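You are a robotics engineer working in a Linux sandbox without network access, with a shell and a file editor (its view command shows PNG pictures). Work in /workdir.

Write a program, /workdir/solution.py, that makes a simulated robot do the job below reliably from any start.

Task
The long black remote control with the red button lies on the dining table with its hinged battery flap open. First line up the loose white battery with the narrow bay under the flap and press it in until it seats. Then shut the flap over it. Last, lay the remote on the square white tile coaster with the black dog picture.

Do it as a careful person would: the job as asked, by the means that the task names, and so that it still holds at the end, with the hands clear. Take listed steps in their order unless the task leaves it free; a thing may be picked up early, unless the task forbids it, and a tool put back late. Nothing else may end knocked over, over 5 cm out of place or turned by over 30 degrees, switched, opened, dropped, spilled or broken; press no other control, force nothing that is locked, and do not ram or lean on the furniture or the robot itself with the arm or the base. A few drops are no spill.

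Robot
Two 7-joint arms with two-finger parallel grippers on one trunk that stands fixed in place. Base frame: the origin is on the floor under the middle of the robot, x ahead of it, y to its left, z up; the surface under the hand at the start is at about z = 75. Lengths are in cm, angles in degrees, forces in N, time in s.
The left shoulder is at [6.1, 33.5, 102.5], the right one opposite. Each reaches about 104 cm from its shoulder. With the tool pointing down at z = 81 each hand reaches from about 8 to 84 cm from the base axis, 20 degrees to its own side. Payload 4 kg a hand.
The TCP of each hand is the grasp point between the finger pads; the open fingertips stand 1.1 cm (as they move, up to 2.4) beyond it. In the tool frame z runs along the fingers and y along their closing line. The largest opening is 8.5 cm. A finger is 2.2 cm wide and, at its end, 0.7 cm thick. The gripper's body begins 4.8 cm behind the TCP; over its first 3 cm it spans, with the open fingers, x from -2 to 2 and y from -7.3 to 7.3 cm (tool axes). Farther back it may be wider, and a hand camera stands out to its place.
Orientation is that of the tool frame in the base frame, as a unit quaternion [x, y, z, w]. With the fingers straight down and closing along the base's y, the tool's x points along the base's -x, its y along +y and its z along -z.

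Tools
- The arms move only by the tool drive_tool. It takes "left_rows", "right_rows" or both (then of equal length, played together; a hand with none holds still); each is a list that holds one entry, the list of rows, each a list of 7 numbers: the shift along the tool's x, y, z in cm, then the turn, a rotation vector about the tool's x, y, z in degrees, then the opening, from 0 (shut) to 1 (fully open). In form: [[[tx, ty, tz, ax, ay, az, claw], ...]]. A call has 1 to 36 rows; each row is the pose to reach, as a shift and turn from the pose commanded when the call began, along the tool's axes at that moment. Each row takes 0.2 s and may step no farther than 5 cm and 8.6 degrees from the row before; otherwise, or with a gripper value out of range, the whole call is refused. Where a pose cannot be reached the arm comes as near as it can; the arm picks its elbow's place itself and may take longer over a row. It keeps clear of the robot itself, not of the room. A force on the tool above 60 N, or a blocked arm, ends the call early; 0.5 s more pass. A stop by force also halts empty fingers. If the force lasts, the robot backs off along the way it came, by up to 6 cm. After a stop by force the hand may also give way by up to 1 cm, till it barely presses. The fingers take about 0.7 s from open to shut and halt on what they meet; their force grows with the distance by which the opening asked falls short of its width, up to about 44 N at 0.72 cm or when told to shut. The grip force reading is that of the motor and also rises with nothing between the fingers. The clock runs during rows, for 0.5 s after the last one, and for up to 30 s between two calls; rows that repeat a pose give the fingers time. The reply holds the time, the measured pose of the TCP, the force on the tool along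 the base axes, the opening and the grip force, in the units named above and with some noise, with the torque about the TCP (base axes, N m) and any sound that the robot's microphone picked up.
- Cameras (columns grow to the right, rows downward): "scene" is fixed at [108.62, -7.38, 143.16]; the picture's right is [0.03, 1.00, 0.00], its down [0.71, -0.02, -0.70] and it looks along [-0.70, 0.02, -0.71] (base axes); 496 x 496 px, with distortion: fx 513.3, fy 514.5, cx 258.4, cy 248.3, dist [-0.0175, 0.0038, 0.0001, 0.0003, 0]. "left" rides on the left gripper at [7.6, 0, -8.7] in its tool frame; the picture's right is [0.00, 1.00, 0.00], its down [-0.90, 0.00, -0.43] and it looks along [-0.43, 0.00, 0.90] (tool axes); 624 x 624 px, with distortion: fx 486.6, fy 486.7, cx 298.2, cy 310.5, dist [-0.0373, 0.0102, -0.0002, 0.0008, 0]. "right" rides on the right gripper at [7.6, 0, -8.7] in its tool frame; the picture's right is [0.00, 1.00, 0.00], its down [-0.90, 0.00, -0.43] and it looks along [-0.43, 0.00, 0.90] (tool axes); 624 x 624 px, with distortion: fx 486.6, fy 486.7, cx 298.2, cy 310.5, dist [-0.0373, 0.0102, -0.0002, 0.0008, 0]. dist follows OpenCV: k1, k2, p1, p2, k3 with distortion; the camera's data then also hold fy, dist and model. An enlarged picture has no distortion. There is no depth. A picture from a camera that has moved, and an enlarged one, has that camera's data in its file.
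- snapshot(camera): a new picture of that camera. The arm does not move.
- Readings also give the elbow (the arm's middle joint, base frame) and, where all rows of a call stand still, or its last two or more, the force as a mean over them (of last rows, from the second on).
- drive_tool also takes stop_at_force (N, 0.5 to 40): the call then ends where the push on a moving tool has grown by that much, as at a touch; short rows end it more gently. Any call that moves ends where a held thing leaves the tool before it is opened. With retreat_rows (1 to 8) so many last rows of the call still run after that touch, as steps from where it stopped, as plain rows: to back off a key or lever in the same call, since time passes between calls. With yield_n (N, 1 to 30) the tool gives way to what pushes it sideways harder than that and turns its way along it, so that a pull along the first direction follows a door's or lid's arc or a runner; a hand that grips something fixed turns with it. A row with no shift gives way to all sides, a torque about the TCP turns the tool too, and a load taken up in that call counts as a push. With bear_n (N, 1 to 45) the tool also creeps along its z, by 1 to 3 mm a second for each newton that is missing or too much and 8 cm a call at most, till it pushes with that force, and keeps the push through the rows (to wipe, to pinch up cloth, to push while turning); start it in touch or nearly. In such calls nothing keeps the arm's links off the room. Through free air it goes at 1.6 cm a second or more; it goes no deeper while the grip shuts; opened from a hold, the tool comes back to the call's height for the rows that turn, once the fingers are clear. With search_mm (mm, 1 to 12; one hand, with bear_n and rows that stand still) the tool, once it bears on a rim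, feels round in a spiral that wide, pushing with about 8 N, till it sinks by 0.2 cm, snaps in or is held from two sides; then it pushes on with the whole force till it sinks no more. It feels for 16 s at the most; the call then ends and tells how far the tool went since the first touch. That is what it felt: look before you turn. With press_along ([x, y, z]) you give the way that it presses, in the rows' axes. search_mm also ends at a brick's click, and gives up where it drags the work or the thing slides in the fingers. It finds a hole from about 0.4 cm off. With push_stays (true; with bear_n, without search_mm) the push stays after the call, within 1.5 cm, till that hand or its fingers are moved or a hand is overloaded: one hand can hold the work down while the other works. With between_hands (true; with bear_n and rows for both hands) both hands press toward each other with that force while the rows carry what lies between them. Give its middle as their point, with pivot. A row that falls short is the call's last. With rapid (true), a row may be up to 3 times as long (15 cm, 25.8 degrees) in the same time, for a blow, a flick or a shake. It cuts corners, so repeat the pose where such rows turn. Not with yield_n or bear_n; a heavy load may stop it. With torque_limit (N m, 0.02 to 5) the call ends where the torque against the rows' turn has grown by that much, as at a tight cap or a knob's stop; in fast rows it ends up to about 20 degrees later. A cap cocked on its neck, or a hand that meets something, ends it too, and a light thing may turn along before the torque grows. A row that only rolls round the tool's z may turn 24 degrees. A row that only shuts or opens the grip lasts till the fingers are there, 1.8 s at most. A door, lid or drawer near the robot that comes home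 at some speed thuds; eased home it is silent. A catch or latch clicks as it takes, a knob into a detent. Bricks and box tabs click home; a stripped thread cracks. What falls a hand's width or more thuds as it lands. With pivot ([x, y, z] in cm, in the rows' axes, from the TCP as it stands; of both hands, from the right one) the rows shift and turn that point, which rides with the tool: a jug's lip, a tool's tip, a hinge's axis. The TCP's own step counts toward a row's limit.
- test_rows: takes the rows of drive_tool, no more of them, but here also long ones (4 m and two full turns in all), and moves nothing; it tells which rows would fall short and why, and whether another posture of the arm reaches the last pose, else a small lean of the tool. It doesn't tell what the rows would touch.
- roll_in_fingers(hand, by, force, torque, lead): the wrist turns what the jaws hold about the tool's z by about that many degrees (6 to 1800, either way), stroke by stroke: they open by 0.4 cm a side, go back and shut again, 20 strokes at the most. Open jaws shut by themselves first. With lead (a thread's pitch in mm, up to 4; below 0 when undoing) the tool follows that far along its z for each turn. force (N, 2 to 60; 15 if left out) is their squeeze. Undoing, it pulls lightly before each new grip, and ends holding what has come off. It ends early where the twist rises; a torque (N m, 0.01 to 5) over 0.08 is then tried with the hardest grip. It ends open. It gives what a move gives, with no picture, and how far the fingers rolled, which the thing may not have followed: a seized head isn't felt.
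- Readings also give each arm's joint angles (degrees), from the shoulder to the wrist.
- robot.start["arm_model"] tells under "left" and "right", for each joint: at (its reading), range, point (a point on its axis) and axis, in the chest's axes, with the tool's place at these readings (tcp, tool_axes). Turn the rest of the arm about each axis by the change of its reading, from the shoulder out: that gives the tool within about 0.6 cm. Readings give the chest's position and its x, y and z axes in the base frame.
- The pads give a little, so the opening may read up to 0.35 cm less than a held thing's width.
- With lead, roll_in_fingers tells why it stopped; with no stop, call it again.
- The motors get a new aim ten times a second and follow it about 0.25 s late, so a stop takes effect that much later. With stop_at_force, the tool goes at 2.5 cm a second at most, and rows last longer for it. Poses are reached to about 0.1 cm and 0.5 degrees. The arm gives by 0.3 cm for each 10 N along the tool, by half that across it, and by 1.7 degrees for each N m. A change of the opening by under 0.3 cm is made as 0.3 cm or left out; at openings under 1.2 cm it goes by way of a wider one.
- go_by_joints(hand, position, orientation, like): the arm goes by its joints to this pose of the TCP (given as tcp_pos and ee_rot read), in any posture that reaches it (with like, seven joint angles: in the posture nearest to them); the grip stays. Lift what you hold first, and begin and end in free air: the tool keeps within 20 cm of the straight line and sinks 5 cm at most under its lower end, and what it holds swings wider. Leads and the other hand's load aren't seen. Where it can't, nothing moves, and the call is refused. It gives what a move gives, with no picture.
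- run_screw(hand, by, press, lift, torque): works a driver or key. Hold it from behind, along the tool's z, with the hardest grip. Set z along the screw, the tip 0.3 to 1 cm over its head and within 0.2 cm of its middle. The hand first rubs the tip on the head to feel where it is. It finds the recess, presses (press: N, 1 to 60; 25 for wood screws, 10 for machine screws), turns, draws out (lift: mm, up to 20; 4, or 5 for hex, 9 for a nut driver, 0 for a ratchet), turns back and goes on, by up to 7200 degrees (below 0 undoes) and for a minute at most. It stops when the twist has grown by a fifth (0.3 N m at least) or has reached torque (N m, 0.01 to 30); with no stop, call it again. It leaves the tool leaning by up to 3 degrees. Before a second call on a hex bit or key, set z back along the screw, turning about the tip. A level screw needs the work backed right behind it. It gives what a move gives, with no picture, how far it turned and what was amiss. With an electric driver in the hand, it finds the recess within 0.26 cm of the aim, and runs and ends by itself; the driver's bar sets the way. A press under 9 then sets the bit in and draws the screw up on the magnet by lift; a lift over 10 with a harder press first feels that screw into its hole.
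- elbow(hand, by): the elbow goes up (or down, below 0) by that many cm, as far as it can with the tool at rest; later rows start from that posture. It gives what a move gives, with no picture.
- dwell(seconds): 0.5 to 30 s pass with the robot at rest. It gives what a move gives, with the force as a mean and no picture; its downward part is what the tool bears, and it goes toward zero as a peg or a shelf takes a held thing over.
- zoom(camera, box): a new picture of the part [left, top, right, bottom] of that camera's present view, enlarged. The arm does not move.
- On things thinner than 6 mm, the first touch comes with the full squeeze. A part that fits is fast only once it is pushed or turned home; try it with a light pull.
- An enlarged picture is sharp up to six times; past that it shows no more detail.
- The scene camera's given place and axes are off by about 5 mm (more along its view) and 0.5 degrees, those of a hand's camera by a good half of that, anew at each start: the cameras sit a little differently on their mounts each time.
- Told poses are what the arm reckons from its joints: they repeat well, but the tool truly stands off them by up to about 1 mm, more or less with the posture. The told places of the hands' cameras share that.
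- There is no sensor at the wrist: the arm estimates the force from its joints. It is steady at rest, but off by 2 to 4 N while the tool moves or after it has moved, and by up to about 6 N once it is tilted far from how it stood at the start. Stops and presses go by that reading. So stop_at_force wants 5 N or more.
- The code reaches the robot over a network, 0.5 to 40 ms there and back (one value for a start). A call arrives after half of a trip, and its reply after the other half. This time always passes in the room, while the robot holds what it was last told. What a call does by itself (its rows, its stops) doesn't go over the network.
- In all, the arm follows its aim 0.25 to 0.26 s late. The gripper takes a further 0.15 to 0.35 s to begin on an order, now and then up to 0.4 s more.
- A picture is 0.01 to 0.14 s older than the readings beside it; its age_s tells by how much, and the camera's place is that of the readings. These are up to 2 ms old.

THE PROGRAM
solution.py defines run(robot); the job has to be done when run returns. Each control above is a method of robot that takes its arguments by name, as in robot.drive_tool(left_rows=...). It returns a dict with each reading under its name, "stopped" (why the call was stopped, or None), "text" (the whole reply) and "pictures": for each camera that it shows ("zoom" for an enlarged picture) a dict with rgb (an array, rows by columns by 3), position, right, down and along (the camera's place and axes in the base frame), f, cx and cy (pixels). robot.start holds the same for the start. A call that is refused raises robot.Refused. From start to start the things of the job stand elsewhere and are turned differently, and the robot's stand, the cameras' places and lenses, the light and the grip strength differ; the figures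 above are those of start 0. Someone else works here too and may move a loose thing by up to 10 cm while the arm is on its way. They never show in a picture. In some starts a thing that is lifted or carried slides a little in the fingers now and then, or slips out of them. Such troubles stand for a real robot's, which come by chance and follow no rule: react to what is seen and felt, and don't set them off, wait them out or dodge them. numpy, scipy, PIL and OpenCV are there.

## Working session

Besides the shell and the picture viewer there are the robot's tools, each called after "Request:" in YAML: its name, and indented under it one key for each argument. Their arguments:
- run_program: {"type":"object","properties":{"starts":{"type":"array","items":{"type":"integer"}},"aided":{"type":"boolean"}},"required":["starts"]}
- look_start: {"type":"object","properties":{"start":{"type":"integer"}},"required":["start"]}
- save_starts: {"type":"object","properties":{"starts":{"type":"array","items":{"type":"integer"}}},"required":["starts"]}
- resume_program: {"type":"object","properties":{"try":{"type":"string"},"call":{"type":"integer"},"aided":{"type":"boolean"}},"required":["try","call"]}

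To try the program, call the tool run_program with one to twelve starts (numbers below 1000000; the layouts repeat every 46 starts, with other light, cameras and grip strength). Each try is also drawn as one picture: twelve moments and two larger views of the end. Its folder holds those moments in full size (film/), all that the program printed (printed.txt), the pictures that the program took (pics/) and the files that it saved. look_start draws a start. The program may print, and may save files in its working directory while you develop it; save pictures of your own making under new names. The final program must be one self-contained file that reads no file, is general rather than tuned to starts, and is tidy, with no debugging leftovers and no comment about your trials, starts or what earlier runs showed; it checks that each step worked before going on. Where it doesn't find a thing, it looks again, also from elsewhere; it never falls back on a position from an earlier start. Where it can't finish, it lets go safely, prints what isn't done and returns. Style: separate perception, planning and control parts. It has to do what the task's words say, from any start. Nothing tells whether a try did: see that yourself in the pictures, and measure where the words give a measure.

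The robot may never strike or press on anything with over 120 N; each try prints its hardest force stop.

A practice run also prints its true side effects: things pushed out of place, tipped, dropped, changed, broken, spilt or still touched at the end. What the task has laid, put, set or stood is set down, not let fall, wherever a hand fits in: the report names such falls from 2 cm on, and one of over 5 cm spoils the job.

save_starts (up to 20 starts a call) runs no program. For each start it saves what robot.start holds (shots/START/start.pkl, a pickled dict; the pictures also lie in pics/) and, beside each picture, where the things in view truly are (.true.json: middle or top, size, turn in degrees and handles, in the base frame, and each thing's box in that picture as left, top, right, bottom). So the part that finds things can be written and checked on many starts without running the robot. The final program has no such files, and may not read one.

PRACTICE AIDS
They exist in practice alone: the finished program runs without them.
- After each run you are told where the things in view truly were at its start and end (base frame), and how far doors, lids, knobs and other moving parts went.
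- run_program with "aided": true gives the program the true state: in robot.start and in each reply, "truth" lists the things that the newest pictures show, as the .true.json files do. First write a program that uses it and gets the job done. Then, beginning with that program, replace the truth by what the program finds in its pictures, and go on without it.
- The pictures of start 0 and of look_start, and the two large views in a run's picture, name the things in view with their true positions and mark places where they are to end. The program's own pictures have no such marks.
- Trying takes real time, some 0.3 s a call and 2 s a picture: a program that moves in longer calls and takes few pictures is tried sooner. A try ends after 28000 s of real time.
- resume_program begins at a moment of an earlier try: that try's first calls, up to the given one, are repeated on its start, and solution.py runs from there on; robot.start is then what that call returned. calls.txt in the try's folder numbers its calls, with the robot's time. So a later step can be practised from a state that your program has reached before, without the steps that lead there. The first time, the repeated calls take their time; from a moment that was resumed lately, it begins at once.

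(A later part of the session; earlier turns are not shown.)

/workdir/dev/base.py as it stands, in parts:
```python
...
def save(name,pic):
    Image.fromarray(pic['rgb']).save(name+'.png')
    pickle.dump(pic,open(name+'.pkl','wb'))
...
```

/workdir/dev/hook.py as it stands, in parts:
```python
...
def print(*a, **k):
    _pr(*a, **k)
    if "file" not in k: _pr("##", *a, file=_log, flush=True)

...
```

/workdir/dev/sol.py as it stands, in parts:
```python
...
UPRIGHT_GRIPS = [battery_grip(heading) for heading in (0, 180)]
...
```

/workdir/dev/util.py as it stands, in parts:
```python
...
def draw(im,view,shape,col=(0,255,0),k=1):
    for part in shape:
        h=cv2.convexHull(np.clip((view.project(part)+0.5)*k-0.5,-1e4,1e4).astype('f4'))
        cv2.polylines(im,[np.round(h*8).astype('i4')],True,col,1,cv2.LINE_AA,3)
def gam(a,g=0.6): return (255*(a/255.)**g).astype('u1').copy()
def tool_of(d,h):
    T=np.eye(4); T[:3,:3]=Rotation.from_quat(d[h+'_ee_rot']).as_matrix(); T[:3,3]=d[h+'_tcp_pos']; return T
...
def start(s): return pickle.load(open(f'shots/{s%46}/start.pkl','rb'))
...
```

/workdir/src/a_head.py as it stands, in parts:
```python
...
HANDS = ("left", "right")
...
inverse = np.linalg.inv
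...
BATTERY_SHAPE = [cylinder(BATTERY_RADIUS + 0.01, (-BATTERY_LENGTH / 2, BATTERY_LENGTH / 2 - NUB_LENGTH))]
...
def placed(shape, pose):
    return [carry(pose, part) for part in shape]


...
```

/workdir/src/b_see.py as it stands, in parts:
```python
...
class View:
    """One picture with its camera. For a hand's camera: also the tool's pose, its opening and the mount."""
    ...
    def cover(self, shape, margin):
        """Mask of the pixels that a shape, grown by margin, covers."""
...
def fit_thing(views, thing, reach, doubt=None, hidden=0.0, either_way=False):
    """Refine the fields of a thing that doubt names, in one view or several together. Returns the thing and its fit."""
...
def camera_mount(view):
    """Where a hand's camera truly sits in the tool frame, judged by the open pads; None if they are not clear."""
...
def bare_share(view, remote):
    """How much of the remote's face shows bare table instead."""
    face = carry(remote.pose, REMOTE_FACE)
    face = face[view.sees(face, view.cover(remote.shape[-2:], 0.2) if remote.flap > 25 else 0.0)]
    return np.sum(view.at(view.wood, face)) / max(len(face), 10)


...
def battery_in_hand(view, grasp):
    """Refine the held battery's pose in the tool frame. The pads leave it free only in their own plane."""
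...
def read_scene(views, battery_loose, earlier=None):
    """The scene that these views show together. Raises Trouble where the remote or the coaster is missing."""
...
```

Request:
run_program:
  starts: [100,101,102,103,104,105,106,107,108,109,110,111]
  aided: false

```text
start 100: the program ran to its end; ended at 304 s after 133 calls; force stops 0; side effects: none; picture: runs/022_start100/film.png
truly, at the start (base frame, cm): remote control middle [93.8, -7.9, 76.0], turned -103.0 degrees; remote control battery flap middle [91.0, -7.3, 80.2], turned to 118.0 degrees (shut 0.0, open 125.0); tile coaster middle [64.4, -18.2, 75.4], turned 54.0 degrees; battery middle [68.1, 15.0, 75.7], turned 180.0 degrees
truly, at the end (base frame, cm): remote control middle [64.7, -18.4, 76.8], turned 180.0 degrees; remote control battery flap middle [64.7, -11.3, 77.6], turned to -0.0 degrees (shut 0.0, open 125.0); tile coaster middle [64.4, -18.2, 75.4], turned 54.0 degrees; remote control power button middle [64.7, -24.6, 78.0], slid to -0.0 (shut 0.0, open 0.2); remote control channel up button middle [62.9, -19.2, 78.0], slid to -0.0 (shut 0.0, open 0.2); remote control channel down button middle [66.5, -19.2, 78.0], slid to -0.0 (shut 0.0, open 0.2); battery middle [64.8, -12.0, 76.9], turned -180.0 degrees; candle lid middle [90.0, -25.0, 85.2], turned 180.0 degrees; battery tester middle [83.0, 53.0, 76.6], turned -90.0 degrees
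truly, parts that move: remote control battery flap turns from 0 (shut) to 125 (open) degrees: 118 at the start, -0 to 125 on the way, -0 at the end; battery tester test button slides from 0 (shut) to 2 (open) mm: -0 at the start, -0 to -0 on the way, -0 at the end; front charger bay slides from 0 (shut) to 0 (open) mm: -0 at the start, -0 to -0 on the way, -0 at the end; back charger bay slides from 0 (shut) to 0 (open) mm: -0 at the start, -0 to -0 on the way, -0 at the end; lighter switch slides from 0 (shut) to 10 (open) mm: 0 at the start, 0 to 0 on the way, 0 at the end; remote control channel down button slides from 0 (shut) to 2 (open) mm: -0 at the start, -0 to -0 on the way, -0 at the end; remote control channel up button slides from 0 (shut) to 2 (open) mm: -0 at the start, -0 to -0 on the way, -0 at the end; remote control power button slides from 0 (shut) to 2 (open) mm: -0 at the start, -0 to -0 on the way, -0 at the end
Moving the remote control with the left hand.
Putting the battery into the bay with the left hand.
Shutting the flap with the left hand.
Laying the remote control on the coaster with the right hand.
Done: the battery is seated, the flap is shut and the remote control lies on the coaster.

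start 101: the program ran to its end; ended at 228 s after 104 calls; force stops 0; side effects: none; picture: runs/022_start101/film.png
truly, at the start (base frame, cm): remote control middle [59.0, -3.5, 76.0], turned 146.0 degrees; remote control battery flap middle [60.6, -1.1, 80.2], turned to 118.0 degrees (shut 0.0, open 125.0); tile coaster middle [56.1, -37.4, 75.4], turned 30.0 degrees; remote control power button middle [55.6, -8.7, 77.2], slid to -0.0 (shut 0.0, open 0.2); remote control channel up button middle [57.1, -3.2, 77.2], slid to -0.0 (shut 0.0, open 0.2); remote control channel down button middle [60.1, -5.2, 77.2], slid to -0.0 (shut 0.0, open 0.2); battery middle [68.1, 20.0, 75.7], turned 180.0 degrees; candle lid middle [90.0, -20.0, 85.2], turned 180.0 degrees; jar candle middle [90.0, -20.0, 80.0], turned 180.0 degrees
truly, at the end (base frame, cm): remote control middle [56.1, -37.7, 76.8], turned 151.0 degrees; remote control battery flap middle [59.6, -31.5, 77.6], turned to -0.0 degrees (shut 0.0, open 125.0); tile coaster middle [56.1, -37.4, 75.4], turned 30.0 degrees; remote control channel up button middle [54.1, -37.6, 78.0], slid to -0.0 (shut 0.0, open 0.2); remote control channel down button middle [57.3, -39.3, 78.0], slid to -0.0 (shut 0.0, open 0.2); remote control power button middle [53.1, -43.2, 78.0], slid to -0.0 (shut 0.0, open 0.2); battery middle [59.2, -32.2, 76.9], turned 151.0 degrees; candle lid middle [90.0, -20.0, 85.2], turned 180.0 degrees
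truly, parts that move: remote control battery flap turns from 0 (shut) to 125 (open) degrees: 118 at the start, -0 to 119.1 on the way, -0 at the end; remote control power button slides from 0 (shut) to 2 (open) mm: -0 at the start, -0 to -0 on the way, -0 at the end; remote control channel up button slides from 0 (shut) to 2 (open) mm: -0 at the start, -0 to -0 on the way, -0 at the end; remote control channel down button slides from 0 (shut) to 2 (open) mm: -0 at the start, -0 to -0 on the way, -0 at the end; front charger bay slides from 0 (shut) to 0 (open) mm: -0 at the start, -0 to -0 on the way, -0 at the end; back charger bay slides from 0 (shut) to 0 (open) mm: -0 at the start, -0 to -0 on the way, -0 at the end; lighter switch slides from 0 (shut) to 10 (open) mm: 0 at the start, 0 to 0 on the way, 0 at the end
Putting the battery into the bay with the left hand.
Shutting the flap with the left hand.
Laying the remote control on the coaster with the right hand.
Done: the battery is seated, the flap is shut and the remote control lies on the coaster.

start 102: the program ran to its end; ended at 296 s after 132 calls; force stops 0; side effects: none; picture: runs/022_start102/film.png
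truly, at the start (base frame, cm): remote control middle [83.0, 5.3, 76.0], turned -92.0 degrees; remote control battery flap middle [80.1, 5.4, 80.2], turned to 118.0 degrees (shut 0.0, open 125.0); tile coaster middle [56.3, -39.0, 75.4], turned -89.0 degrees; battery middle [68.1, 20.0, 75.7], turned 180.0 degrees; remote control channel down button middle [83.9, 7.0, 77.2], slid to -0.0 (shut 0.0, open 0.2); remote control channel up button middle [83.7, 3.4, 77.2], slid to -0.0 (shut 0.0, open 0.2); back charger bay middle [88.8, 17.5, 78.6], slid to -0.0 (shut 0.0, open 0.0); front charger bay middle [88.8, 21.7, 78.6], slid to -0.0 (shut 0.0, open 0.0)
truly, at the end (base frame, cm): remote control middle [56.3, -39.0, 76.8], turned 160.0 degrees; remote control battery flap middle [58.7, -32.4, 77.6], turned to -0.0 degrees (shut 0.0, open 125.0); tile coaster middle [56.3, -39.0, 75.4], turned -89.0 degrees; remote control channel up button middle [54.3, -39.2, 78.0], slid to -0.0 (shut 0.0, open 0.2); remote control channel down button middle [57.7, -40.4, 78.0], slid to -0.0 (shut 0.0, open 0.2); remote control power button middle [54.2, -44.9, 78.0], slid to -0.0 (shut 0.0, open 0.2); battery middle [58.5, -33.1, 76.9], turned 160.0 degrees; candle lid middle [90.0, -20.0, 85.2], turned 180.0 degrees
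truly, parts that move: remote control battery flap turns from 0 (shut) to 125 (open) degrees: 118 at the start, -0 to 119.3 on the way, -0 at the end; remote control channel down button slides from 0 (shut) to 2 (open) mm: -0 at the start, -0 to -0 on the way, -0 at the end; remote control channel up button slides from 0 (shut) to 2 (open) mm: -0 at the start, -0 to -0 on the way, -0 at the end; back charger bay slides from 0 (shut) to 0 (open) mm: -0 at the start, -0 to -0 on the way, -0 at the end; front charger bay slides from 0 (shut) to 0 (open) mm: -0 at the start, -0 to -0 on the way, -0 at the end; lighter switch slides from 0 (shut) to 10 (open) mm: 0 at the start, 0 to 0 on the way, 0 at the end; remote control power button slides from 0 (shut) to 2 (open) mm: -0 at the start, -0 to -0 on the way, -0 at the end
Moving the remote control with the left hand.
Putting the battery into the bay with the left hand.
Shutting the flap with the left hand.
Laying the remote control on the coaster with the right hand.
Done: the battery is seated, the flap is shut and the remote control lies on the coaster.

start 103: the program ran to its end; ended at 299 s after 133 calls; force stops 0; side effects: none; picture: runs/022_start103/film.png
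truly, at the start (base frame, cm): remote control middle [81.7, 0.8, 76.0], turned -84.0 degrees; remote control battery flap middle [78.8, 0.5, 80.2], turned to 118.0 degrees (shut 0.0, open 125.0); tile coaster middle [59.7, -29.5, 75.4], turned 94.0 degrees; battery middle [68.1, 20.0, 75.7], turned -180.0 degrees; remote control channel down button middle [82.3, 2.7, 77.2], slid to -0.0 (shut 0.0, open 0.2); candle lid middle [90.0, -20.0, 85.2], turned -180.0 degrees; remote control channel up button middle [82.7, -0.9, 77.2], slid to -0.0 (shut 0.0, open 0.2); back charger bay middle [88.8, 17.5, 78.6], slid to -0.0 (shut 0.0, open 0.0); front charger bay middle [88.8, 21.7, 78.6], slid to -0.0 (shut 0.0, open 0.0); battery charger middle [88.0, 19.2, 76.5], turned -180.0 degrees
truly, at the end (base frame, cm): remote control middle [59.8, -29.6, 76.8], turned 169.0 degrees; remote control battery flap middle [61.1, -22.6, 77.6], turned to -0.0 degrees (shut 0.0, open 125.0); tile coaster middle [59.7, -29.5, 75.4], turned 94.0 degrees; remote control power button middle [58.6, -35.8, 78.0], slid to -0.0 (shut 0.0, open 0.2); remote control channel up button middle [57.8, -30.1, 78.0], slid to -0.0 (shut 0.0, open 0.2); remote control channel down button middle [61.4, -30.8, 78.0], slid to -0.0 (shut 0.0, open 0.2); battery middle [61.0, -23.4, 76.9], turned 169.0 degrees; battery tester test button middle [79.6, 58.0, 77.2], slid to -0.0 (shut 0.0, open 0.2); candle lid middle [90.0, -20.0, 85.2], turned -180.0 degrees; battery tester middle [83.0, 58.0, 76.6], turned -90.0 degrees
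truly, parts that move: remote control battery flap turns from 0 (shut) to 125 (open) degrees: 118 at the start, -0 to 119.9 on the way, -0 at the end; remote control channel down button slides from 0 (shut) to 2 (open) mm: -0 at the start, -0 to -0 on the way, -0 at the end; remote control channel up button slides from 0 (shut) to 2 (open) mm: -0 at the start, -0 to -0 on the way, -0 at the end; back charger bay slides from 0 (shut) to 0 (open) mm: -0 at the start, -0 to -0 on the way, -0 at the end; front charger bay slides from 0 (shut) to 0 (open) mm: -0 at the start, -0 to -0 on the way, -0 at the end; battery tester test button slides from 0 (shut) to 2 (open) mm: -0 at the start, -0 to -0 on the way, -0 at the end; lighter switch slides from 0 (shut) to 10 (open) mm: 0 at the start, 0 to 0 on the way, 0 at the end; remote control power button slides from 0 (shut) to 2 (open) mm: -0 at the start, -0 to -0 on the way, -0 at the end
Moving the remote control with the left hand.
Putting the battery into the bay with the left hand.
Shutting the flap with the left hand.
Laying the remote control on the coaster with the right hand.
Done: the battery is seated, the flap is shut and the remote control lies on the coaster.

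start 104: the program ran to its end; ended at 784 s after 361 calls; force stops 0; side effects: none; picture: runs/022_start104/film.png
truly, at the start (base frame, cm): remote control middle [57.0, 14.0, 76.0], turned 40.0 degrees; remote control battery flap middle [58.8, 11.8, 80.2], turned to 118.0 degrees (shut 0.0, open 125.0); tile coaster middle [56.6, -5.3, 75.4], turned -151.0 degrees; remote control power button middle [52.9, 18.8, 77.2], slid to -0.0 (shut 0.0, open 0.2); remote control channel up button middle [57.8, 15.8, 77.2], slid to -0.0 (shut 0.0, open 0.2); remote control channel down button middle [55.0, 13.5, 77.2], slid to -0.0 (shut 0.0, open 0.2); battery middle [68.1, 25.0, 75.7], turned 180.0 degrees; front charger bay middle [88.8, 26.7, 78.6], slid to -0.0 (shut 0.0, open 0.0); battery charger middle [88.0, 24.2, 76.5], turned -180.0 degrees; back charger bay middle [88.8, 22.5, 78.6], slid to -0.0 (shut 0.0, open 0.0)
truly, at the end (base frame, cm): remote control middle [56.7, -5.2, 76.8], turned -30.0 degrees; remote control battery flap middle [53.2, -11.4, 77.6], turned to -0.0 degrees (shut 0.0, open 125.0); tile coaster middle [56.6, -5.3, 75.4], turned -151.0 degrees; battery middle [53.5, -10.7, 76.9], turned -30.0 degrees; remote control channel up button middle [58.7, -5.4, 78.0], slid to -0.0 (shut 0.0, open 0.2); remote control channel down button middle [55.6, -3.6, 78.0], slid to -0.0 (shut 0.0, open 0.2); front charger bay middle [88.8, 26.7, 78.6], slid to -0.0 (shut 0.0, open 0.0)
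truly, parts that move: remote control battery flap turns from 0 (shut) to 125 (open) degrees: 118 at the start, -0 to 122.2 on the way, -0 at the end; remote control power button slides from 0 (shut) to 2 (open) mm: -0 at the start, -0 to -0 on the way, -0 at the end; remote control channel up button slides from 0 (shut) to 2 (open) mm: -0 at the start, -0 to -0 on the way, -0 at the end; remote control channel down button slides from 0 (shut) to 2 (open) mm: -0 at the start, -0 to -0 on the way, -0 at the end; front charger bay slides from 0 (shut) to 0 (open) mm: -0 at the start, -0 to -0 on the way, -0 at the end; back charger bay slides from 0 (shut) to 0 (open) mm: -0 at the start, -0 to -0 on the way, -0 at the end; lighter switch slides from 0 (shut) to 10 (open) mm: 0 at the start, 0 to 0 on the way, 0 at the end
Putting the battery into the bay with the left hand.
Trouble: the thing slipped out of the fingers.
Putting the battery into the bay with the left hand.
Trouble: the battery lies the other way round.
Putting the battery into the bay with the left hand.
Trouble: the battery lies the other way round.
Moving the battery with the left hand.
Trouble: the thing slipped out of the fingers.
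Moving the battery with the left hand.
Putting the battery into the bay with the left hand.
Trouble: the thing slipped out of the fingers.
Putting the battery into the bay with the left hand.
Shutting the flap with the left hand.
Laying the remote control on the coaster with the left hand.
Laying the remote control on the coaster with the right hand.
Trouble: the coaster is not in sight.
Laying the remote control on the coaster with the right hand.
Done: the battery is seated, the flap is shut and the remote control lies on the coaster.

start 105: the program ran to its end; ended at 296 s after 132 calls; force stops 0; side effects: none; picture: runs/022_start105/film.png
truly, at the start (base frame, cm): remote control middle [91.8, -1.3, 76.0], turned 43.0 degrees; remote control battery flap middle [93.7, -3.4, 80.2], turned to 118.0 degrees (shut 0.0, open 125.0); tile coaster middle [60.0, -28.1, 75.4], turned 21.0 degrees; battery middle [68.1, 20.0, 75.7], turned 180.0 degrees; back charger bay middle [88.8, 17.5, 78.6], slid to -0.0 (shut 0.0, open 0.0); front charger bay middle [88.8, 21.7, 78.6], slid to -0.0 (shut 0.0, open 0.0); battery charger middle [88.0, 19.2, 76.5], turned -180.0 degrees
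truly, at the end (base frame, cm): remote control middle [59.7, -28.0, 76.8], turned 149.0 degrees; remote control battery flap middle [63.4, -21.9, 77.6], turned to -0.0 degrees (shut 0.0, open 125.0); tile coaster middle [60.0, -28.1, 75.4], turned 21.0 degrees; remote control power button middle [56.6, -33.4, 78.0], slid to -0.0 (shut 0.0, open 0.2); remote control channel down button middle [60.9, -29.7, 78.0], slid to -0.0 (shut 0.0, open 0.2); remote control channel up button middle [57.8, -27.9, 78.0], slid to -0.0 (shut 0.0, open 0.2); battery middle [63.0, -22.6, 76.9], turned 150.0 degrees; battery tester test button middle [79.6, 58.0, 77.2], slid to -0.0 (shut 0.0, open 0.2); candle lid middle [90.0, -20.0, 85.2], turned 180.0 degrees
truly, parts that move: remote control battery flap turns from 0 (shut) to 125 (open) degrees: 118 at the start, -0 to 125 on the way, -0 at the end; back charger bay slides from 0 (shut) to 0 (open) mm: -0 at the start, -0 to -0 on the way, -0 at the end; front charger bay slides from 0 (shut) to 0 (open) mm: -0 at the start, -0 to -0 on the way, -0 at the end; battery tester test button slides from 0 (shut) to 2 (open) mm: -0 at the start, -0 to -0 on the way, -0 at the end; lighter switch slides from 0 (shut) to 10 (open) mm: 0 at the start, 0 to 0 on the way, 0 at the end; remote control power button slides from 0 (shut) to 2 (open) mm: -0 at the start, -0 to -0 on the way, -0 at the end; remote control channel down button slides from 0 (shut) to 2 (open) mm: -0 at the start, -0 to -0 on the way, -0 at the end; remote control channel up button slides from 0 (shut) to 2 (open) mm: -0 at the start, -0 to -0 on the way, -0 at the end
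Moving the remote control with the left hand.
Putting the battery into the bay with the left hand.
Shutting the flap with the left hand.
Laying the remote control on the coaster with the right hand.
Done: the battery is seated, the flap is shut and the remote control lies on the coaster.

start 106: the program ran to its end; ended at 2120 s after 910 calls; force stops 0; side effects: none; picture: runs/022_start106/film.png
truly, at the start (base frame, cm): remote control middle [88.4, 0.0, 76.0], turned -84.0 degrees; remote control battery flap middle [85.5, -0.3, 80.2], turned to 118.0 degrees (shut 0.0, open 125.0); tile coaster middle [56.8, -1.3, 75.4], turned -19.0 degrees; battery middle [68.1, 20.0, 75.7], turned 180.0 degrees; front charger bay middle [88.8, 21.7, 78.6], slid to -0.0 (shut 0.0, open 0.0); back charger bay middle [88.8, 17.5, 78.6], slid to -0.0 (shut 0.0, open 0.0); battery charger middle [88.0, 19.2, 76.5], turned -180.0 degrees
truly, at the end (base frame, cm): remote control middle [61.0, -23.2, 76.0], turned -165.0 degrees; remote control battery flap middle [60.2, -20.5, 80.2], turned to 119.7 degrees (shut 0.0, open 125.0); tile coaster middle [56.8, -1.3, 75.4], turned -19.0 degrees; battery middle [68.1, 20.0, 75.7], turned -180.0 degrees; front charger bay middle [88.8, 21.7, 78.6], slid to -0.0 (shut 0.0, open 0.0); back charger bay middle [88.8, 17.5, 78.6], slid to -0.0 (shut 0.0, open 0.0); battery charger middle [88.0, 19.2, 76.5], turned -180.0 degrees; arc lighter middle [93.3, 30.0, 75.7], turned -90.0 degrees; lighter switch middle [91.2, 30.0, 76.7], slid to 0.0 (shut 0.0, open 1.0); candle snuffer middle [90.8, 36.0, 76.6], turned -90.0 degrees; remote control power button middle [62.6, -29.2, 77.2], slid to -0.0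 (shut 0.0, open 0.2); remote control channel up button middle [59.4, -24.4, 77.2], slid to -0.0 (shut 0.0, open 0.2); remote control channel down button middle [62.9, -23.5, 77.2], slid to -0.0 (shut 0.0, open 0.2); pillar candle middle [107.0, 25.0, 77.6], turned 180.0 degrees; battery tester test button middle [79.6, 58.0, 77.2], slid to -0.0 (shut 0.0, open 0.2); battery tester middle [83.0, 58.0, 76.6], turned -90.0 degrees
truly, parts that move: remote control battery flap turns from 0 (shut) to 125 (open) degrees: 118 at the start, 118 to 119.7 on the way, 119.7 at the end; front charger bay slides from 0 (shut) to 0 (open) mm: -0 at the start, -0 to -0 on the way, -0 at the end; back charger bay slides from 0 (shut) to 0 (open) mm: -0 at the start, -0 to -0 on the way, -0 at the end; battery tester test button slides from 0 (shut) to 2 (open) mm: -0 at the start, -0 to -0 on the way, -0 at the end; lighter switch slides from 0 (shut) to 10 (open) mm: 0 at the start, 0 to 0 on the way, 0 at the end; remote control channel down button slides from 0 (shut) to 2 (open) mm: -0 at the start, -0 to -0 on the way, -0 at the end; remote control channel up button slides from 0 (shut) to 2 (open) mm: -0 at the start, -0 to -0 on the way, -0 at the end; remote control power button slides from 0 (shut) to 2 (open) mm: -0 at the start, -0 to -0 on the way, -0 at the end
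Moving the remote control with the left hand.
Putting the battery into the bay with the left hand.
Trouble: the remote control is not where it was.
Putting the battery into the bay with the left hand.
Trouble: the remote control is not where it was.
Moving the remote control with the right hand.
Moving the remote control with the right hand.
Putting the battery into the bay with the left hand.
Trouble: the remote control is not where it was.
Putting the battery into the bay with the left hand.
Trouble: the remote control is not where it was.
Moving the remote control with the right hand.
Putting the battery into the bay with the left hand.
Trouble: the remote control is not where it was.
Moving the remote control with the right hand.
Putting the battery into the bay with the left hand.
Trouble: the remote control is not where it was.
Moving the remote control with the right hand.
Moving the remote control with the right hand.
Putting the battery into the bay with the left hand.
Trouble: the remote control is not where it was.
Putting the battery into the bay with the left hand.
Trouble: the remote control is not where it was.
Moving the remote control with the right hand.
Putting the battery into the bay with the left hand.
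Trouble: the remote control is not where it was.
Moving the remote control with the right hand.
Putting the battery into the bay with the left hand.
Trouble: the remote control is not where it was.
Moving the remote control with the right hand.
Moving the remote control with the right hand.
Putting the battery into the bay with the left hand.
Trouble: the remote control is not where it was.
Putting the battery into the bay with the left hand.
Trouble: the remote control is not where it was.
Moving the remote control with the right hand.
Putting the battery into the bay with the left hand.
Trouble: the remote control is not where it was.
Moving the remote control with the right hand.
Putting the battery into the bay with the left hand.
Trouble: the remote control is not where it was.
Moving the remote control with the right hand.
Moving the remote control with the right hand.
Putting the battery into the bay with the left hand.
Trouble: the remote control is not where it was.
Not done: seat the battery; shut the flap; lay the remote control on the coaster

start 107: the program ran to its end; ended at 292 s after 130 calls; force stops 0; side effects: none; picture: runs/022_start107/film.png
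truly, at the start (base frame, cm): remote control middle [63.1, -2.8, 76.0], turned -128.0 degrees; remote control battery flap middle [60.8, -1.0, 80.2], turned to 118.0 degrees (shut 0.0, open 125.0); tile coaster middle [59.6, -23.2, 75.4], turned 123.0 degrees; remote control channel up button middle [62.7, -4.7, 77.2], slid to -0.0 (shut 0.0, open 0.2); remote control power button middle [68.0, -6.6, 77.2], slid to -0.0 (shut 0.0, open 0.2); remote control channel down button middle [64.9, -1.9, 77.2], slid to -0.0 (shut 0.0, open 0.2); battery middle [68.1, 15.0, 75.7], turned 180.0 degrees; candle lid middle [90.0, -25.0, 85.2], turned 180.0 degrees; jar candle middle [90.0, -25.0, 80.0], turned 180.0 degrees
truly, at the end (base frame, cm): remote control middle [59.7, -23.2, 76.8], turned -179.0 degrees; remote control battery flap middle [59.7, -16.1, 77.6], turned to -0.0 degrees (shut 0.0, open 125.0); tile coaster middle [59.6, -23.2, 75.4], turned 123.0 degrees; remote control power button middle [59.8, -29.4, 78.0], slid to -0.0 (shut 0.0, open 0.2); remote control channel up button middle [58.0, -24.0, 78.0], slid to -0.0 (shut 0.0, open 0.2); remote control channel down button middle [61.6, -24.0, 78.0], slid to -0.0 (shut 0.0, open 0.2); battery middle [59.7, -16.8, 76.9], turned -179.0 degrees; battery tester test button middle [79.6, 53.0, 77.2], slid to -0.0 (shut 0.0, open 0.2); candle lid middle [90.0, -25.0, 85.2], turned 180.0 degrees; battery tester middle [83.0, 53.0, 76.6], turned -90.0 degrees
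truly, parts that move: remote control battery flap turns from 0 (shut) to 125 (open) degrees: 118 at the start, -0 to 124 on the way, -0 at the end; remote control channel up button slides from 0 (shut) to 2 (open) mm: -0 at the start, -0 to -0 on the way, -0 at the end; remote control power button slides from 0 (shut) to 2 (open) mm: -0 at the start, -0 to -0 on the way, -0 at the end; remote control channel down button slides from 0 (shut) to 2 (open) mm: -0 at the start, -0 to -0 on the way, -0 at the end; battery tester test button slides from 0 (shut) to 2 (open) mm: -0 at the start, -0 to -0 on the way, -0 at the end; front charger bay slides from 0 (shut) to 0 (open) mm: -0 at the start, -0 to -0 on the way, -0 at the end; back charger bay slides from 0 (shut) to 0 (open) mm: -0 at the start, -0 to -0 on the way, -0 at the end; lighter switch slides from 0 (shut) to 10 (open) mm: 0 at the start, 0 to 0 on the way, 0 at the end
Moving the remote control with the right hand.
Putting the battery into the bay with the left hand.
Shutting the flap with the right hand.
Laying the remote control on the coaster with the right hand.
Done: the battery is seated, the flap is shut and the remote control lies on the coaster.

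start 108: the program ran to its end; ended at 300 s after 132 calls; force stops 0; side effects: none; picture: runs/022_start108/film.png
truly, at the start (base frame, cm): remote control middle [70.6, -2.4, 76.0], turned 167.0 degrees; remote control battery flap middle [71.2, 0.4, 80.2], turned to 118.0 degrees (shut 0.0, open 125.0); tile coaster middle [56.9, -34.8, 75.4], turned 25.0 degrees; battery middle [68.1, 20.0, 75.7], turned -180.0 degrees; remote control power button middle [69.2, -8.5, 77.2], slid to -0.0 (shut 0.0, open 0.2); remote control channel up button middle [68.6, -2.8, 77.2], slid to -0.0 (shut 0.0, open 0.2); remote control channel down button middle [72.1, -3.6, 77.2], slid to -0.0 (shut 0.0, open 0.2); back charger bay middle [88.8, 17.5, 78.6], slid to -0.0 (shut 0.0, open 0.0); candle lid middle [90.0, -20.0, 85.2], turned -180.0 degrees; front charger bay middle [88.8, 21.7, 78.6], slid to -0.0 (shut 0.0, open 0.0); battery charger middle [88.0, 19.2, 76.5], turned -180.0 degrees; jar candle middle [90.0, -20.0, 80.0], turned -180.0 degrees
truly, at the end (base frame, cm): remote control middle [57.1, -35.0, 76.8], turned 160.0 degrees; remote control battery flap middle [59.5, -28.3, 77.6], turned to -0.0 degrees (shut 0.0, open 125.0); tile coaster middle [56.9, -34.8, 75.4], turned 25.0 degrees; remote control power button middle [54.9, -40.9, 78.0], slid to -0.0 (shut 0.0, open 0.2); remote control channel up button middle [55.1, -35.2, 78.0], slid to -0.0 (shut 0.0, open 0.2); remote control channel down button middle [58.5, -36.4, 78.0], slid to -0.0 (shut 0.0, open 0.2); battery middle [59.3, -29.0, 76.9], turned 160.0 degrees; battery tester test button middle [79.6, 58.0, 77.2], slid to -0.0 (shut 0.0, open 0.2); candle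 lid middle [90.0, -20.0, 85.2], turned -180.0 degrees
truly, parts that move: remote control battery flap turns from 0 (shut) to 125 (open) degrees: 118 at the start, -0 to 118.1 on the way, -0 at the end; remote control power button slides from 0 (shut) to 2 (open) mm: -0 at the start, -0 to -0 on the way, -0 at the end; remote control channel up button slides from 0 (shut) to 2 (open) mm: -0 at the start, -0 to -0 on the way, -0 at the end; remote control channel down button slides from 0 (shut) to 2 (open) mm: -0 at the start, -0 to -0 on the way, -0 at the end; back charger bay slides from 0 (shut) to 0 (open) mm: -0 at the start, -0 to -0 on the way, -0 at the end; front charger bay slides from 0 (shut) to 0 (open) mm: -0 at the start, -0 to -0 on the way, -0 at the end; battery tester test button slides from 0 (shut) to 2 (open) mm: -0 at the start, -0 to -0 on the way, -0 at the end; lighter switch slides from 0 (shut) to 10 (open) mm: 0 at the start, 0 to 0 on the way, 0 at the end
Moving the remote control with the right hand.
Putting the battery into the bay with the left hand.
Shutting the flap with the left hand.
Laying the remote control on the coaster with the right hand.
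Done: the battery is seated, the flap is shut and the remote control lies on the coaster.

start 109: the program ran to its end; ended at 293 s after 131 calls; force stops 0; side effects: none; picture: runs/022_start109/film.png
truly, at the start (base frame, cm): remote control middle [88.2, -4.9, 76.0], turned -39.0 degrees; remote control battery flap middle [86.4, -7.1, 80.2], turned to 118.0 degrees (shut 0.0, open 125.0); tile coaster middle [60.1, -3.0, 75.4], turned 176.0 degrees; battery middle [68.1, 15.0, 75.7], turned -180.0 degrees; front charger bay middle [88.8, 16.7, 78.6], slid to -0.0 (shut 0.0, open 0.0)
truly, at the end (base frame, cm): remote control middle [60.2, -2.7, 76.8], turned -140.0 degrees; remote control battery flap middle [55.6, 2.7, 77.6], turned to -0.0 degrees (shut 0.0, open 125.0); tile coaster middle [60.1, -3.0, 75.4], turned 176.0 degrees; remote control power button middle [64.2, -7.5, 78.0], slid to -0.0 (shut 0.0, open 0.2); candle lid middle [90.0, -25.0, 85.2], turned -180.0 degrees; remote control channel up button middle [59.3, -4.5, 78.0], slid to -0.0 (shut 0.0, open 0.2); battery tester middle [83.0, 53.0, 76.6], turned -90.0 degrees; battery middle [56.1, 2.2, 76.9], turned -140.0 degrees
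truly, parts that move: remote control battery flap turns from 0 (shut) to 125 (open) degrees: 118 at the start, -0 to 120.2 on the way, -0 at the end; front charger bay slides from 0 (shut) to 0 (open) mm: -0 at the start, -0 to -0 on the way, -0 at the end; battery tester test button slides from 0 (shut) to 2 (open) mm: -0 at the start, -0 to -0 on the way, -0 at the end; back charger bay slides from 0 (shut) to 0 (open) mm: -0 at the start, -0 to -0 on the way, -0 at the end; lighter switch slides from 0 (shut) to 10 (open) mm: 0 at the start, 0 to 0 on the way, 0 at the end; remote control channel down button slides from 0 (shut) to 2 (open) mm: -0 at the start, -0 to -0 on the way, -0 at the end; remote control power button slides from 0 (shut) to 2 (open) mm: -0 at the start, -0 to -0 on the way, -0 at the end; remote control channel up button slides from 0 (shut) to 2 (open) mm: -0 at the start, -0 to -0 on the way, -0 at the end
Moving the remote control with the right hand.
Putting the battery into the bay with the left hand.
Shutting the flap with the right hand.
Laying the remote control on the coaster with the right hand.
Done: the battery is seated, the flap is shut and the remote control lies on the coaster.

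start 110: the program ran to its end; ended at 295 s after 132 calls; force stops 0; side effects: none; picture: runs/022_start110/film.png
truly, at the start (base frame, cm): remote control middle [79.2, 0.9, 76.0], turned 100.0 degrees; remote control battery flap middle [82.1, 1.4, 80.2], turned to 118.0 degrees (shut 0.0, open 125.0); tile coaster middle [59.1, -11.3, 75.4], turned 4.0 degrees; battery middle [68.1, 20.0, 75.7], turned 180.0 degrees; remote control power button middle [73.1, -0.1, 77.2], slid to -0.0 (shut 0.0, open 0.2); remote control channel down button middle [78.7, -1.0, 77.2], slid to -0.0 (shut 0.0, open 0.2); remote control channel up button middle [78.1, 2.5, 77.2], slid to -0.0 (shut 0.0, open 0.2); candle lid middle [90.0, -20.0, 85.2], turned 180.0 degrees; front charger bay middle [88.8, 21.7, 78.6], slid to -0.0 (shut 0.0, open 0.0); back charger bay middle [88.8, 17.5, 78.6], slid to -0.0 (shut 0.0, open 0.0); jar candle middle [90.0, -20.0, 80.0], turned 180.0 degrees; battery charger middle [88.0, 19.2, 76.5], turned -180.0 degrees
truly, at the end (base frame, cm): remote control middle [59.2, -11.4, 76.8], turned -179.0 degrees; remote control battery flap middle [59.1, -4.3, 77.6], turned to -0.0 degrees (shut 0.0, open 125.0); tile coaster middle [59.1, -11.3, 75.4], turned 4.0 degrees; remote control power button middle [59.3, -17.7, 78.0], slid to -0.0 (shut 0.0, open 0.2); remote control channel up button middle [57.4, -12.3, 78.0], slid to -0.0 (shut 0.0, open 0.2); remote control channel down button middle [61.0, -12.3, 78.0], slid to -0.0 (shut 0.0, open 0.2); battery middle [59.2, -5.1, 76.9], turned -179.0 degrees; candle lid middle [90.0, -20.0, 85.2], turned 180.0 degrees; battery tester middle [83.0, 58.0, 76.6],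 turned -90.0 degrees
truly, parts that move: remote control battery flap turns from 0 (shut) to 125 (open) degrees: 118 at the start, -0 to 119.9 on the way, -0 at the end; remote control power button slides from 0 (shut) to 2 (open) mm: -0 at the start, -0 to -0 on the way, -0 at the end; remote control channel down button slides from 0 (shut) to 2 (open) mm: -0 at the start, -0 to -0 on the way, -0 at the end; remote control channel up button slides from 0 (shut) to 2 (open) mm: -0 at the start, -0 to -0 on the way, -0 at the end; front charger bay slides from 0 (shut) to 0 (open) mm: -0 at the start, -0 to -0 on the way, -0 at the end; back charger bay slides from 0 (shut) to 0 (open) mm: -0 at the start, -0 to -0 on the way, -0 at the end; lighter switch slides from 0 (shut) to 10 (open) mm: 0 at the start, 0 to 0 on the way, 0 at the end
Moving the remote control with the right hand.
Putting the battery into the bay with the left hand.
Shutting the flap with the left hand.
Laying the remote control on the coaster with the right hand.
Done: the battery is seated, the flap is shut and the remote control lies on the coaster.

start 111: the program ran to its end; ended at 307 s after 134 calls; force stops 0; side effects: none; picture: runs/022_start111/film.png
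truly, at the start (base frame, cm): remote control middle [70.5, 5.5, 76.0], turned -77.0 degrees; remote control battery flap middle [67.7, 4.9, 80.2], turned to 118.0 degrees (shut 0.0, open 125.0); tile coaster middle [70.4, -11.9, 75.4], turned -162.0 degrees; remote control channel up button middle [71.7, 3.9, 77.2], slid to -0.0 (shut 0.0, open 0.2); remote control channel down button middle [70.9, 7.5, 77.2], slid to -0.0 (shut 0.0, open 0.2); remote control power button middle [76.6, 6.9, 77.2], slid to -0.0 (shut 0.0, open 0.2); battery middle [73.1, 15.0, 75.7], turned 180.0 degrees
truly, at the end (base frame, cm): remote control middle [70.3, -11.8, 76.8], turned 159.0 degrees; remote control battery flap middle [72.8, -5.2, 77.6], turned to -0.0 degrees (shut 0.0, open 125.0); tile coaster middle [70.4, -11.9, 75.4], turned -162.0 degrees; remote control power button middle [68.0, -17.7, 78.0], slid to -0.0 (shut 0.0, open 0.2); remote control channel up button middle [68.3, -12.0, 78.0], slid to -0.0 (shut 0.0, open 0.2); remote control channel down button middle [71.6, -13.3, 78.0], slid to -0.0 (shut 0.0, open 0.2); battery tester test button middle [84.6, 53.0, 77.2], slid to -0.0 (shut 0.0, open 0.2)
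truly, parts that move: remote control battery flap turns from 0 (shut) to 125 (open) degrees: 118 at the start, -0 to 119.6 on the way, -0 at the end; remote control channel up button slides from 0 (shut) to 2 (open) mm: -0 at the start, -0 to -0 on the way, -0 at the end; remote control channel down button slides from 0 (shut) to 2 (open) mm: -0 at the start, -0 to -0 on the way, -0 at the end; remote control power button slides from 0 (shut) to 2 (open) mm: -0 at the start, -0 to -0 on the way, -0 at the end; battery tester test button slides from 0 (shut) to 2 (open) mm: -0 at the start, -0 to -0 on the way, -0 at the end; front charger bay slides from 0 (shut) to 0 (open) mm: -0 at the start, -0 to -0 on the way, -0 at the end; back charger bay slides from 0 (shut) to 0 (open) mm: -0 at the start, -0 to -0 on the way, -0 at the end; lighter switch slides from 0 (shut) to 10 (open) mm: 0 at the start, 0 to 0 on the way, 0 at the end
Moving the remote control with the left hand.
Putting the battery into the bay with the left hand.
Shutting the flap with the left hand.
Laying the remote control on the coaster with the right hand.
Done: the battery is seated, the flap is shut and the remote control lies on the coaster.
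```

```bash
cd /workdir && ls runs/022_start106 runs/022_start106/pics | head -60; sed -n 1,75p runs/022_start106/calls.txt | cut -c1-200
```

```text
runs/022_start106:
calls.txt
film
film.png
pics
printed.txt
solution.py

runs/022_start106/pics:
000_left.json
000_left.png
000_right.json
000_right.png
000_scene.json
000_scene.png
004_left.json
004_left.png
008_left.json
008_left.png
012_right.json
012_right.png
016_right.json
016_right.png
017_scene.json
017_scene.png
023_left.json
023_left.png
024_zoom.json
024_zoom.png
032_left.json
032_left.png
034_left.json
034_left.png
051_left.json
051_left.png
055_left.json
055_left.png
059_right.json
059_right.png
063_right.json
063_right.png
064_scene.json
064_scene.png
069_left.json
069_left.png
071_left.json
071_left.png
078_right.json
078_right.png
079_scene.json
079_scene.png
083_left.json
083_left.png
094_left.json
094_left.png
098_left.json
098_left.png
101_right.json
101_right.png
105_right.json
1 5.4 s drive_tool
2 8.3 s drive_tool
3 8.3 s snapshot
4 13.7 s drive_tool
5 15.3 s drive_tool
6 15.3 s snapshot
7 20.7 s drive_tool
8 23.5 s drive_tool
9 23.6 s snapshot
10 28.9 s drive_tool
11 30.5 s drive_tool
12 30.5 s snapshot
13 30.6 s snapshot
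14 36.2 s test_rows
15 41.6 s drive_tool
16 43.1 s drive_tool
17 43.2 s snapshot
18 43.2 s zoom
19 44.8 s drive_tool
20 50.2 s drive_tool
21 50.7 s test_rows
22 56.0 s drive_tool
23 58.2 s drive_tool
24 58.2 s snapshot
25 60.0 s drive_tool
26 60.1 s snapshot
27 63.3 s drive_tool
28 64.6 s drive_tool
29 70.0 s drive_tool
30 73.1 s drive_tool
31 78.3 s drive_tool
32 79.8 s drive_tool
33 82.0 s drive_tool
34 84.1 s drive_tool
35 86.5 s drive_tool
36 93.7 s go_by_joints
37 94.9 s drive_tool
38 94.9 s snapshot
39 100.3 s drive_tool
40 101.6 s drive_tool
41 101.7 s snapshot
42 107.0 s drive_tool
43 108.4 s drive_tool
44 108.4 s snapshot
45 113.8 s drive_tool
46 115.3 s drive_tool
47 115.4 s snapshot
48 115.5 s snapshot
49 120.8 s test_rows
50 127.0 s drive_tool
51 128.6 s drive_tool
52 128.6 s snapshot
53 130.8 s drive_tool
54 130.8 s snapshot
55 133.4 s drive_tool
56 134.9 s drive_tool
57 136.9 s drive_tool
58 138.1 s drive_tool
59 139.6 s drive_tool
60 139.7 s snapshot
61 139.7 s snapshot
62 145.1 s drive_tool
63 147.8 s drive_tool
64 147.9 s snapshot
65 158.7 s drive_tool
66 163.4 s drive_tool
67 167.0 s drive_tool
68 168.3 s drive_tool
69 170.7 s drive_tool
70 172.7 s drive_tool
71 174.2 s drive_tool
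72 176.6 s drive_tool
73 176.6 s snapshot
74 182.0 s drive_tool
75 183.6 s drive_tool
```

View /workdir/runs/022_start106/film.png

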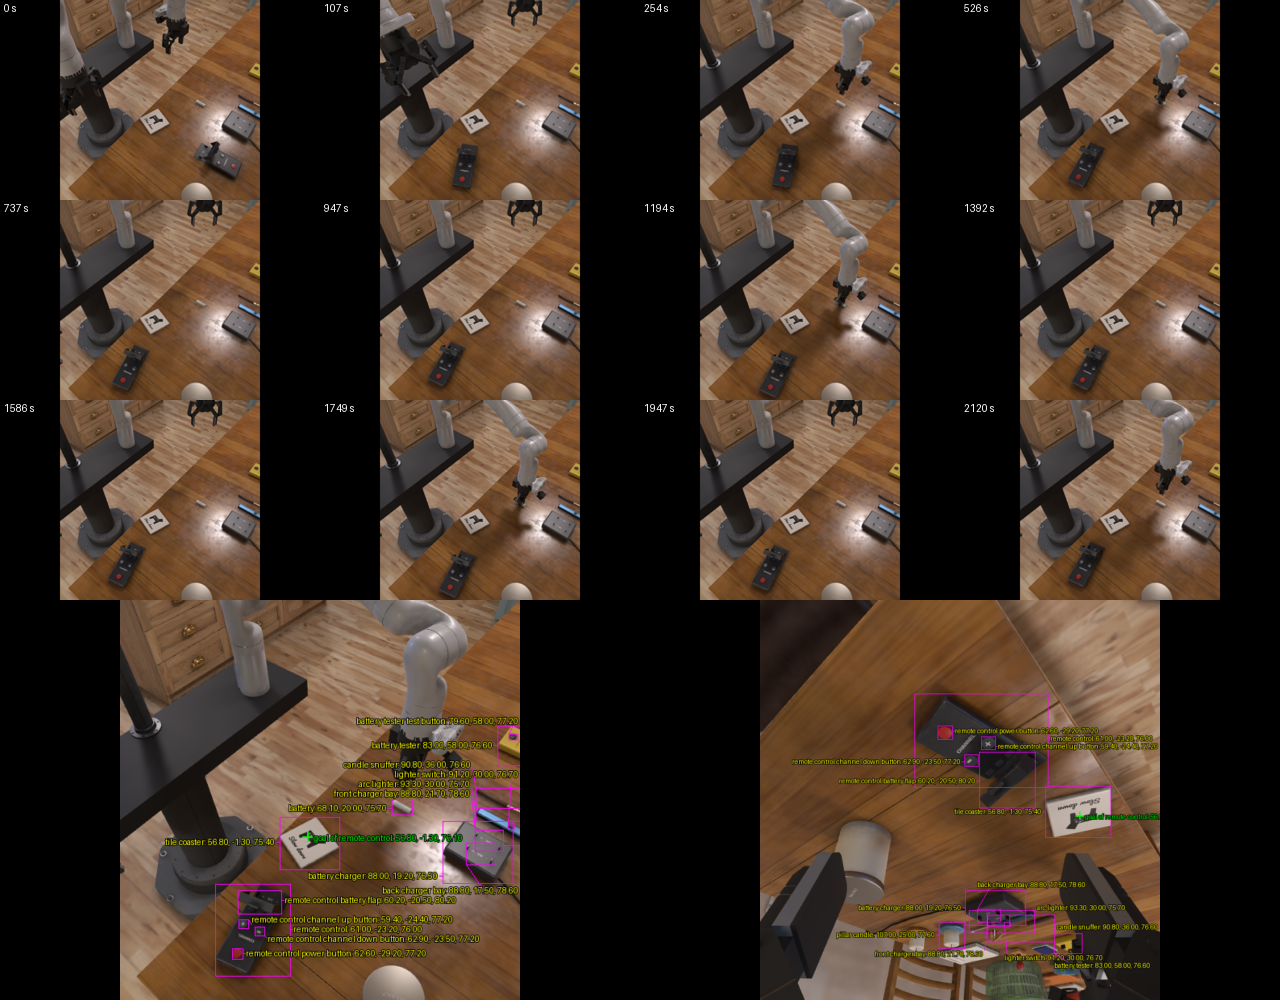

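```bash
cd /workdir && cat runs/022_start106/pics/083_left.json; echo; cat runs/022_start106/pics/079_scene.json; ls runs/022_start106/pics/*.png | sed 's/.*\///' | tr '\n' ' ' | cut -c1-1500
```

```text
{"position": [67.86, -4.54, 88.03], "right": [0.4713, -0.8425, 0.2606], "down": [-0.8425, -0.3427, 0.4156], "along": [-0.2608, -0.4156, -0.8714], "f": 486.6, "cx": 298.2, "cy": 310.5, "fy": 486.7, "dist": [-0.0373, 0.0102, -0.0002, 0.0008, 0], "model": "radial", "age_s": 0.021}
{"position": [92.74, -39.16, 156.22], "right": [0.7854, 0.619, 0.0], "down": [0.488, -0.6192, -0.6152], "along": [-0.3808, 0.4831, -0.7884], "f": 519.7, "cx": 258.4, "cy": 248.3, "fy": 520.8, "dist": [-0.0175, 0.0038, 0.0001, 0.0003, 0], "model": "radial", "age_s": 0.05}000_left.png 000_right.png 000_scene.png 004_left.png 008_left.png 012_right.png 016_right.png 017_scene.png 023_left.png 024_zoom.png 032_left.png 034_left.png 051_left.png 055_left.png 059_right.png 063_right.png 064_scene.png 069_left.png 071_left.png 078_right.png 079_scene.png 083_left.png 094_left.png 098_left.png 101_right.png 105_right.png 106_scene.png 111_left.png 113_left.png 120_right.png 121_scene.png 124_left.png 135_left.png 138_left.png 142_right.png 145_right.png 146_scene.png 149_right.png 151_right.png 163_right.png 166_right.png 170_left.png 173_left.png 174_scene.png 177_right.png 179_right.png 190_right.png 194_right.png 197_left.png 200_left.png 201_scene.png 205_left.png 207_left.png 214_right.png 215_scene.png 218_left.png 228_left.png 231_left.png 235_right.png 238_right.png 239_scene.png 243_left.png 245_left.png 251_right.png 252_scene.png 255_left.png 265_left.png 268_left.png 271_right.png 275_right.png 276_scene.png 279_right.png 281_right.png 292_right.png 295_right.png 298_left.png 301_left.png 302_scene.png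 306_left.png 308_left.png 314_right.png 315_scene.png 318_left.png 328_left.png 331_left.png 334_right.png 337_right.png 338_scene.png 341_right.png 343_right.png 353_right.png 357_right.png 360_left.png 363_left.png 364_scene.png 368_left.png 370_left.png 376_right.png 377_scene.png 380_left.png 389_left.png 393_left.png 396_right.png 399_right.png 400_scene.png 403_right.png 405_right.png 415_right.png 418_right.png 422_left.png 425_left
```

View /workdir/runs/022_start106/pics/083_left.png

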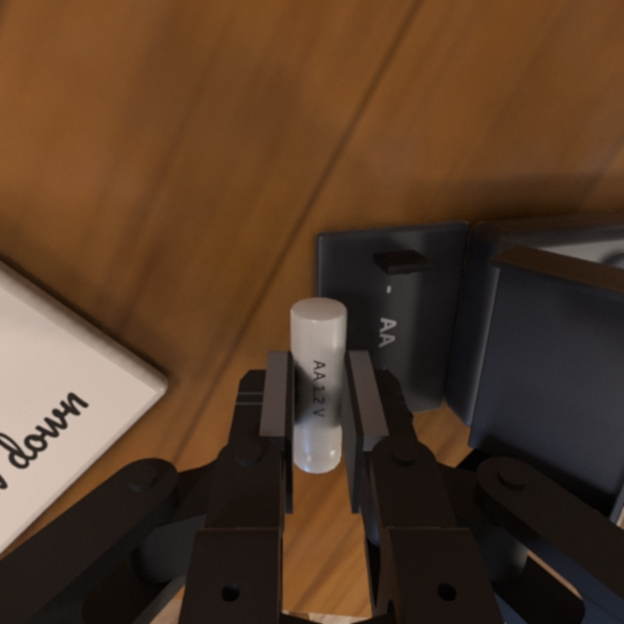

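```bash
cd /workdir && cat > dev/offl.py <<'E'
from util import *
def _cam(p):
    C=np.eye(4); R=np.array([p['right'],p['down'],p['along']],float).T; U,_,V=np.linalg.svd(R); C[:3,:3]=U@V; C[:3,3]=p['position']; return C
_d=start(0); NOM={h:inverse(tool_of(_d,h))@_cam(_d['pictures'][h]) for h in HANDS}
def pic(run,name):
    p=json.load(open(f'runs/{run}/pics/{name}.json')); p['rgb']=np.array(Image.open(f'runs/{run}/pics/{name}.png').convert('RGB')); return p
_M={}
def mount(run,h):
    if (run,h) not in _M:
        p=pic(run,'000_'+h); _M[run,h]=camera_mount(View(p,_cam(p)@inverse(NOM[h]),8.5))
    return _M[run,h]
def names(run): return sorted((x.split('/')[-1][:-4] for x in glob.glob(f'runs/{run}/pics/*.png')),key=lambda n:int(n.split('_')[0]))
def oview(run,name,gap=8.53):
    p=pic(run,name); h=name.split('_')[1]
    if h=='scene': return View(p)
    if h=='zoom':
        prev=names(run)[names(run).index(name)-1]; h=prev.split('_')[1]; q=pic(run,prev)
        return View(p,_cam(q)@inverse(NOM[h]),gap,mount(run,h))
    return View(p,_cam(p)@inverse(NOM[h]),gap,mount(run,h))
def th(t): return t and type(t).__name__[0] + str([round(float(v), 2) for v in t.__dict__.values()])
E
cat > dev/t106.py <<'E'
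from offl import *
run='022_start106'
print(NOM['left'].round(3), mount(run,'left'))
sc=read_scene([oview(run,n) for n in ('051_left','055_left','059_right','063_right','064_scene')],True)
print(th(sc.remote),th(sc.battery))
v=oview(run,'083_left',1.38)
g,fit=battery_in_hand(v,inverse(UPRIGHT_GRIPS[1].hold)); print(fit.match)
hid=v.cover(placed(BATTERY_SHAPE,v.tool@g),0.2)
found,fit=fit_thing([v],sc.remote,0.9,{"x": 1.0, "y": 1.0, "yaw": 0.2, "flap": 0.5},hid)
print(th(found),fit.match,fit.seen,bare_share(v,found))
im=gam(v.rgb); draw(im,v,sc.remote.shape,(255,0,0)); draw(im,v,found.shape); im[np.maximum(v.hidden,hid)>0]//=2
Image.fromarray(im).save('dev/o.png')
E
python3 dev/t106.py; grep -h -A3 "battery_in_hand" runs/021_*/log.txt | grep refind_remote | awk '{print $(NF-1),$NF}' | paste -sd' ' | fold -w 200
```

```text
[[ 0.00e+00 -9.03e-01 -4.30e-01  7.74e+00]
 [ 1.00e+00  0.00e+00  1.00e-03 -2.00e-02]
 [-1.00e-03 -4.30e-01  9.03e-01 -8.59e+00]
 [ 0.00e+00  0.00e+00  0.00e+00  1.00e+00]] [ 7.54109364 -0.51963942 -8.9735069 ]
R[67.25, -19.13, 209.38, 0.0, 0.0, 0.0, 117.24] B[68.26, 19.82, 0.62, 0.0, 0.0, 0.0]
0.980311584539299
R[67.01, -19.05, 209.51, 0.0, 0.0, 0.0, 117.24] 0.6657675000557218 0.24260355029585798 0.0
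m0.64 s0.27 m0.76 s0.41 m0.62 s0.30 m0.68 s0.43 m0.65 s0.30 m0.55 s0.30 m0.70 s0.41 m0.71 s0.33 m0.68 s0.44 m0.54 s0.32 m0.63 s0.43 m0.56 s0.28 m0.85 s0.38 m0.51 s0.30 m0.64 s0.41 m0.56 s0.27 m0.74 s0
.40 m0.76 s0.27 m0.65 s0.40 m0.65 s0.28 m0.89 s0.35 m0.55 s0.32 m0.60 s0.43 m0.62 s0.31 m0.77 s0.38
```

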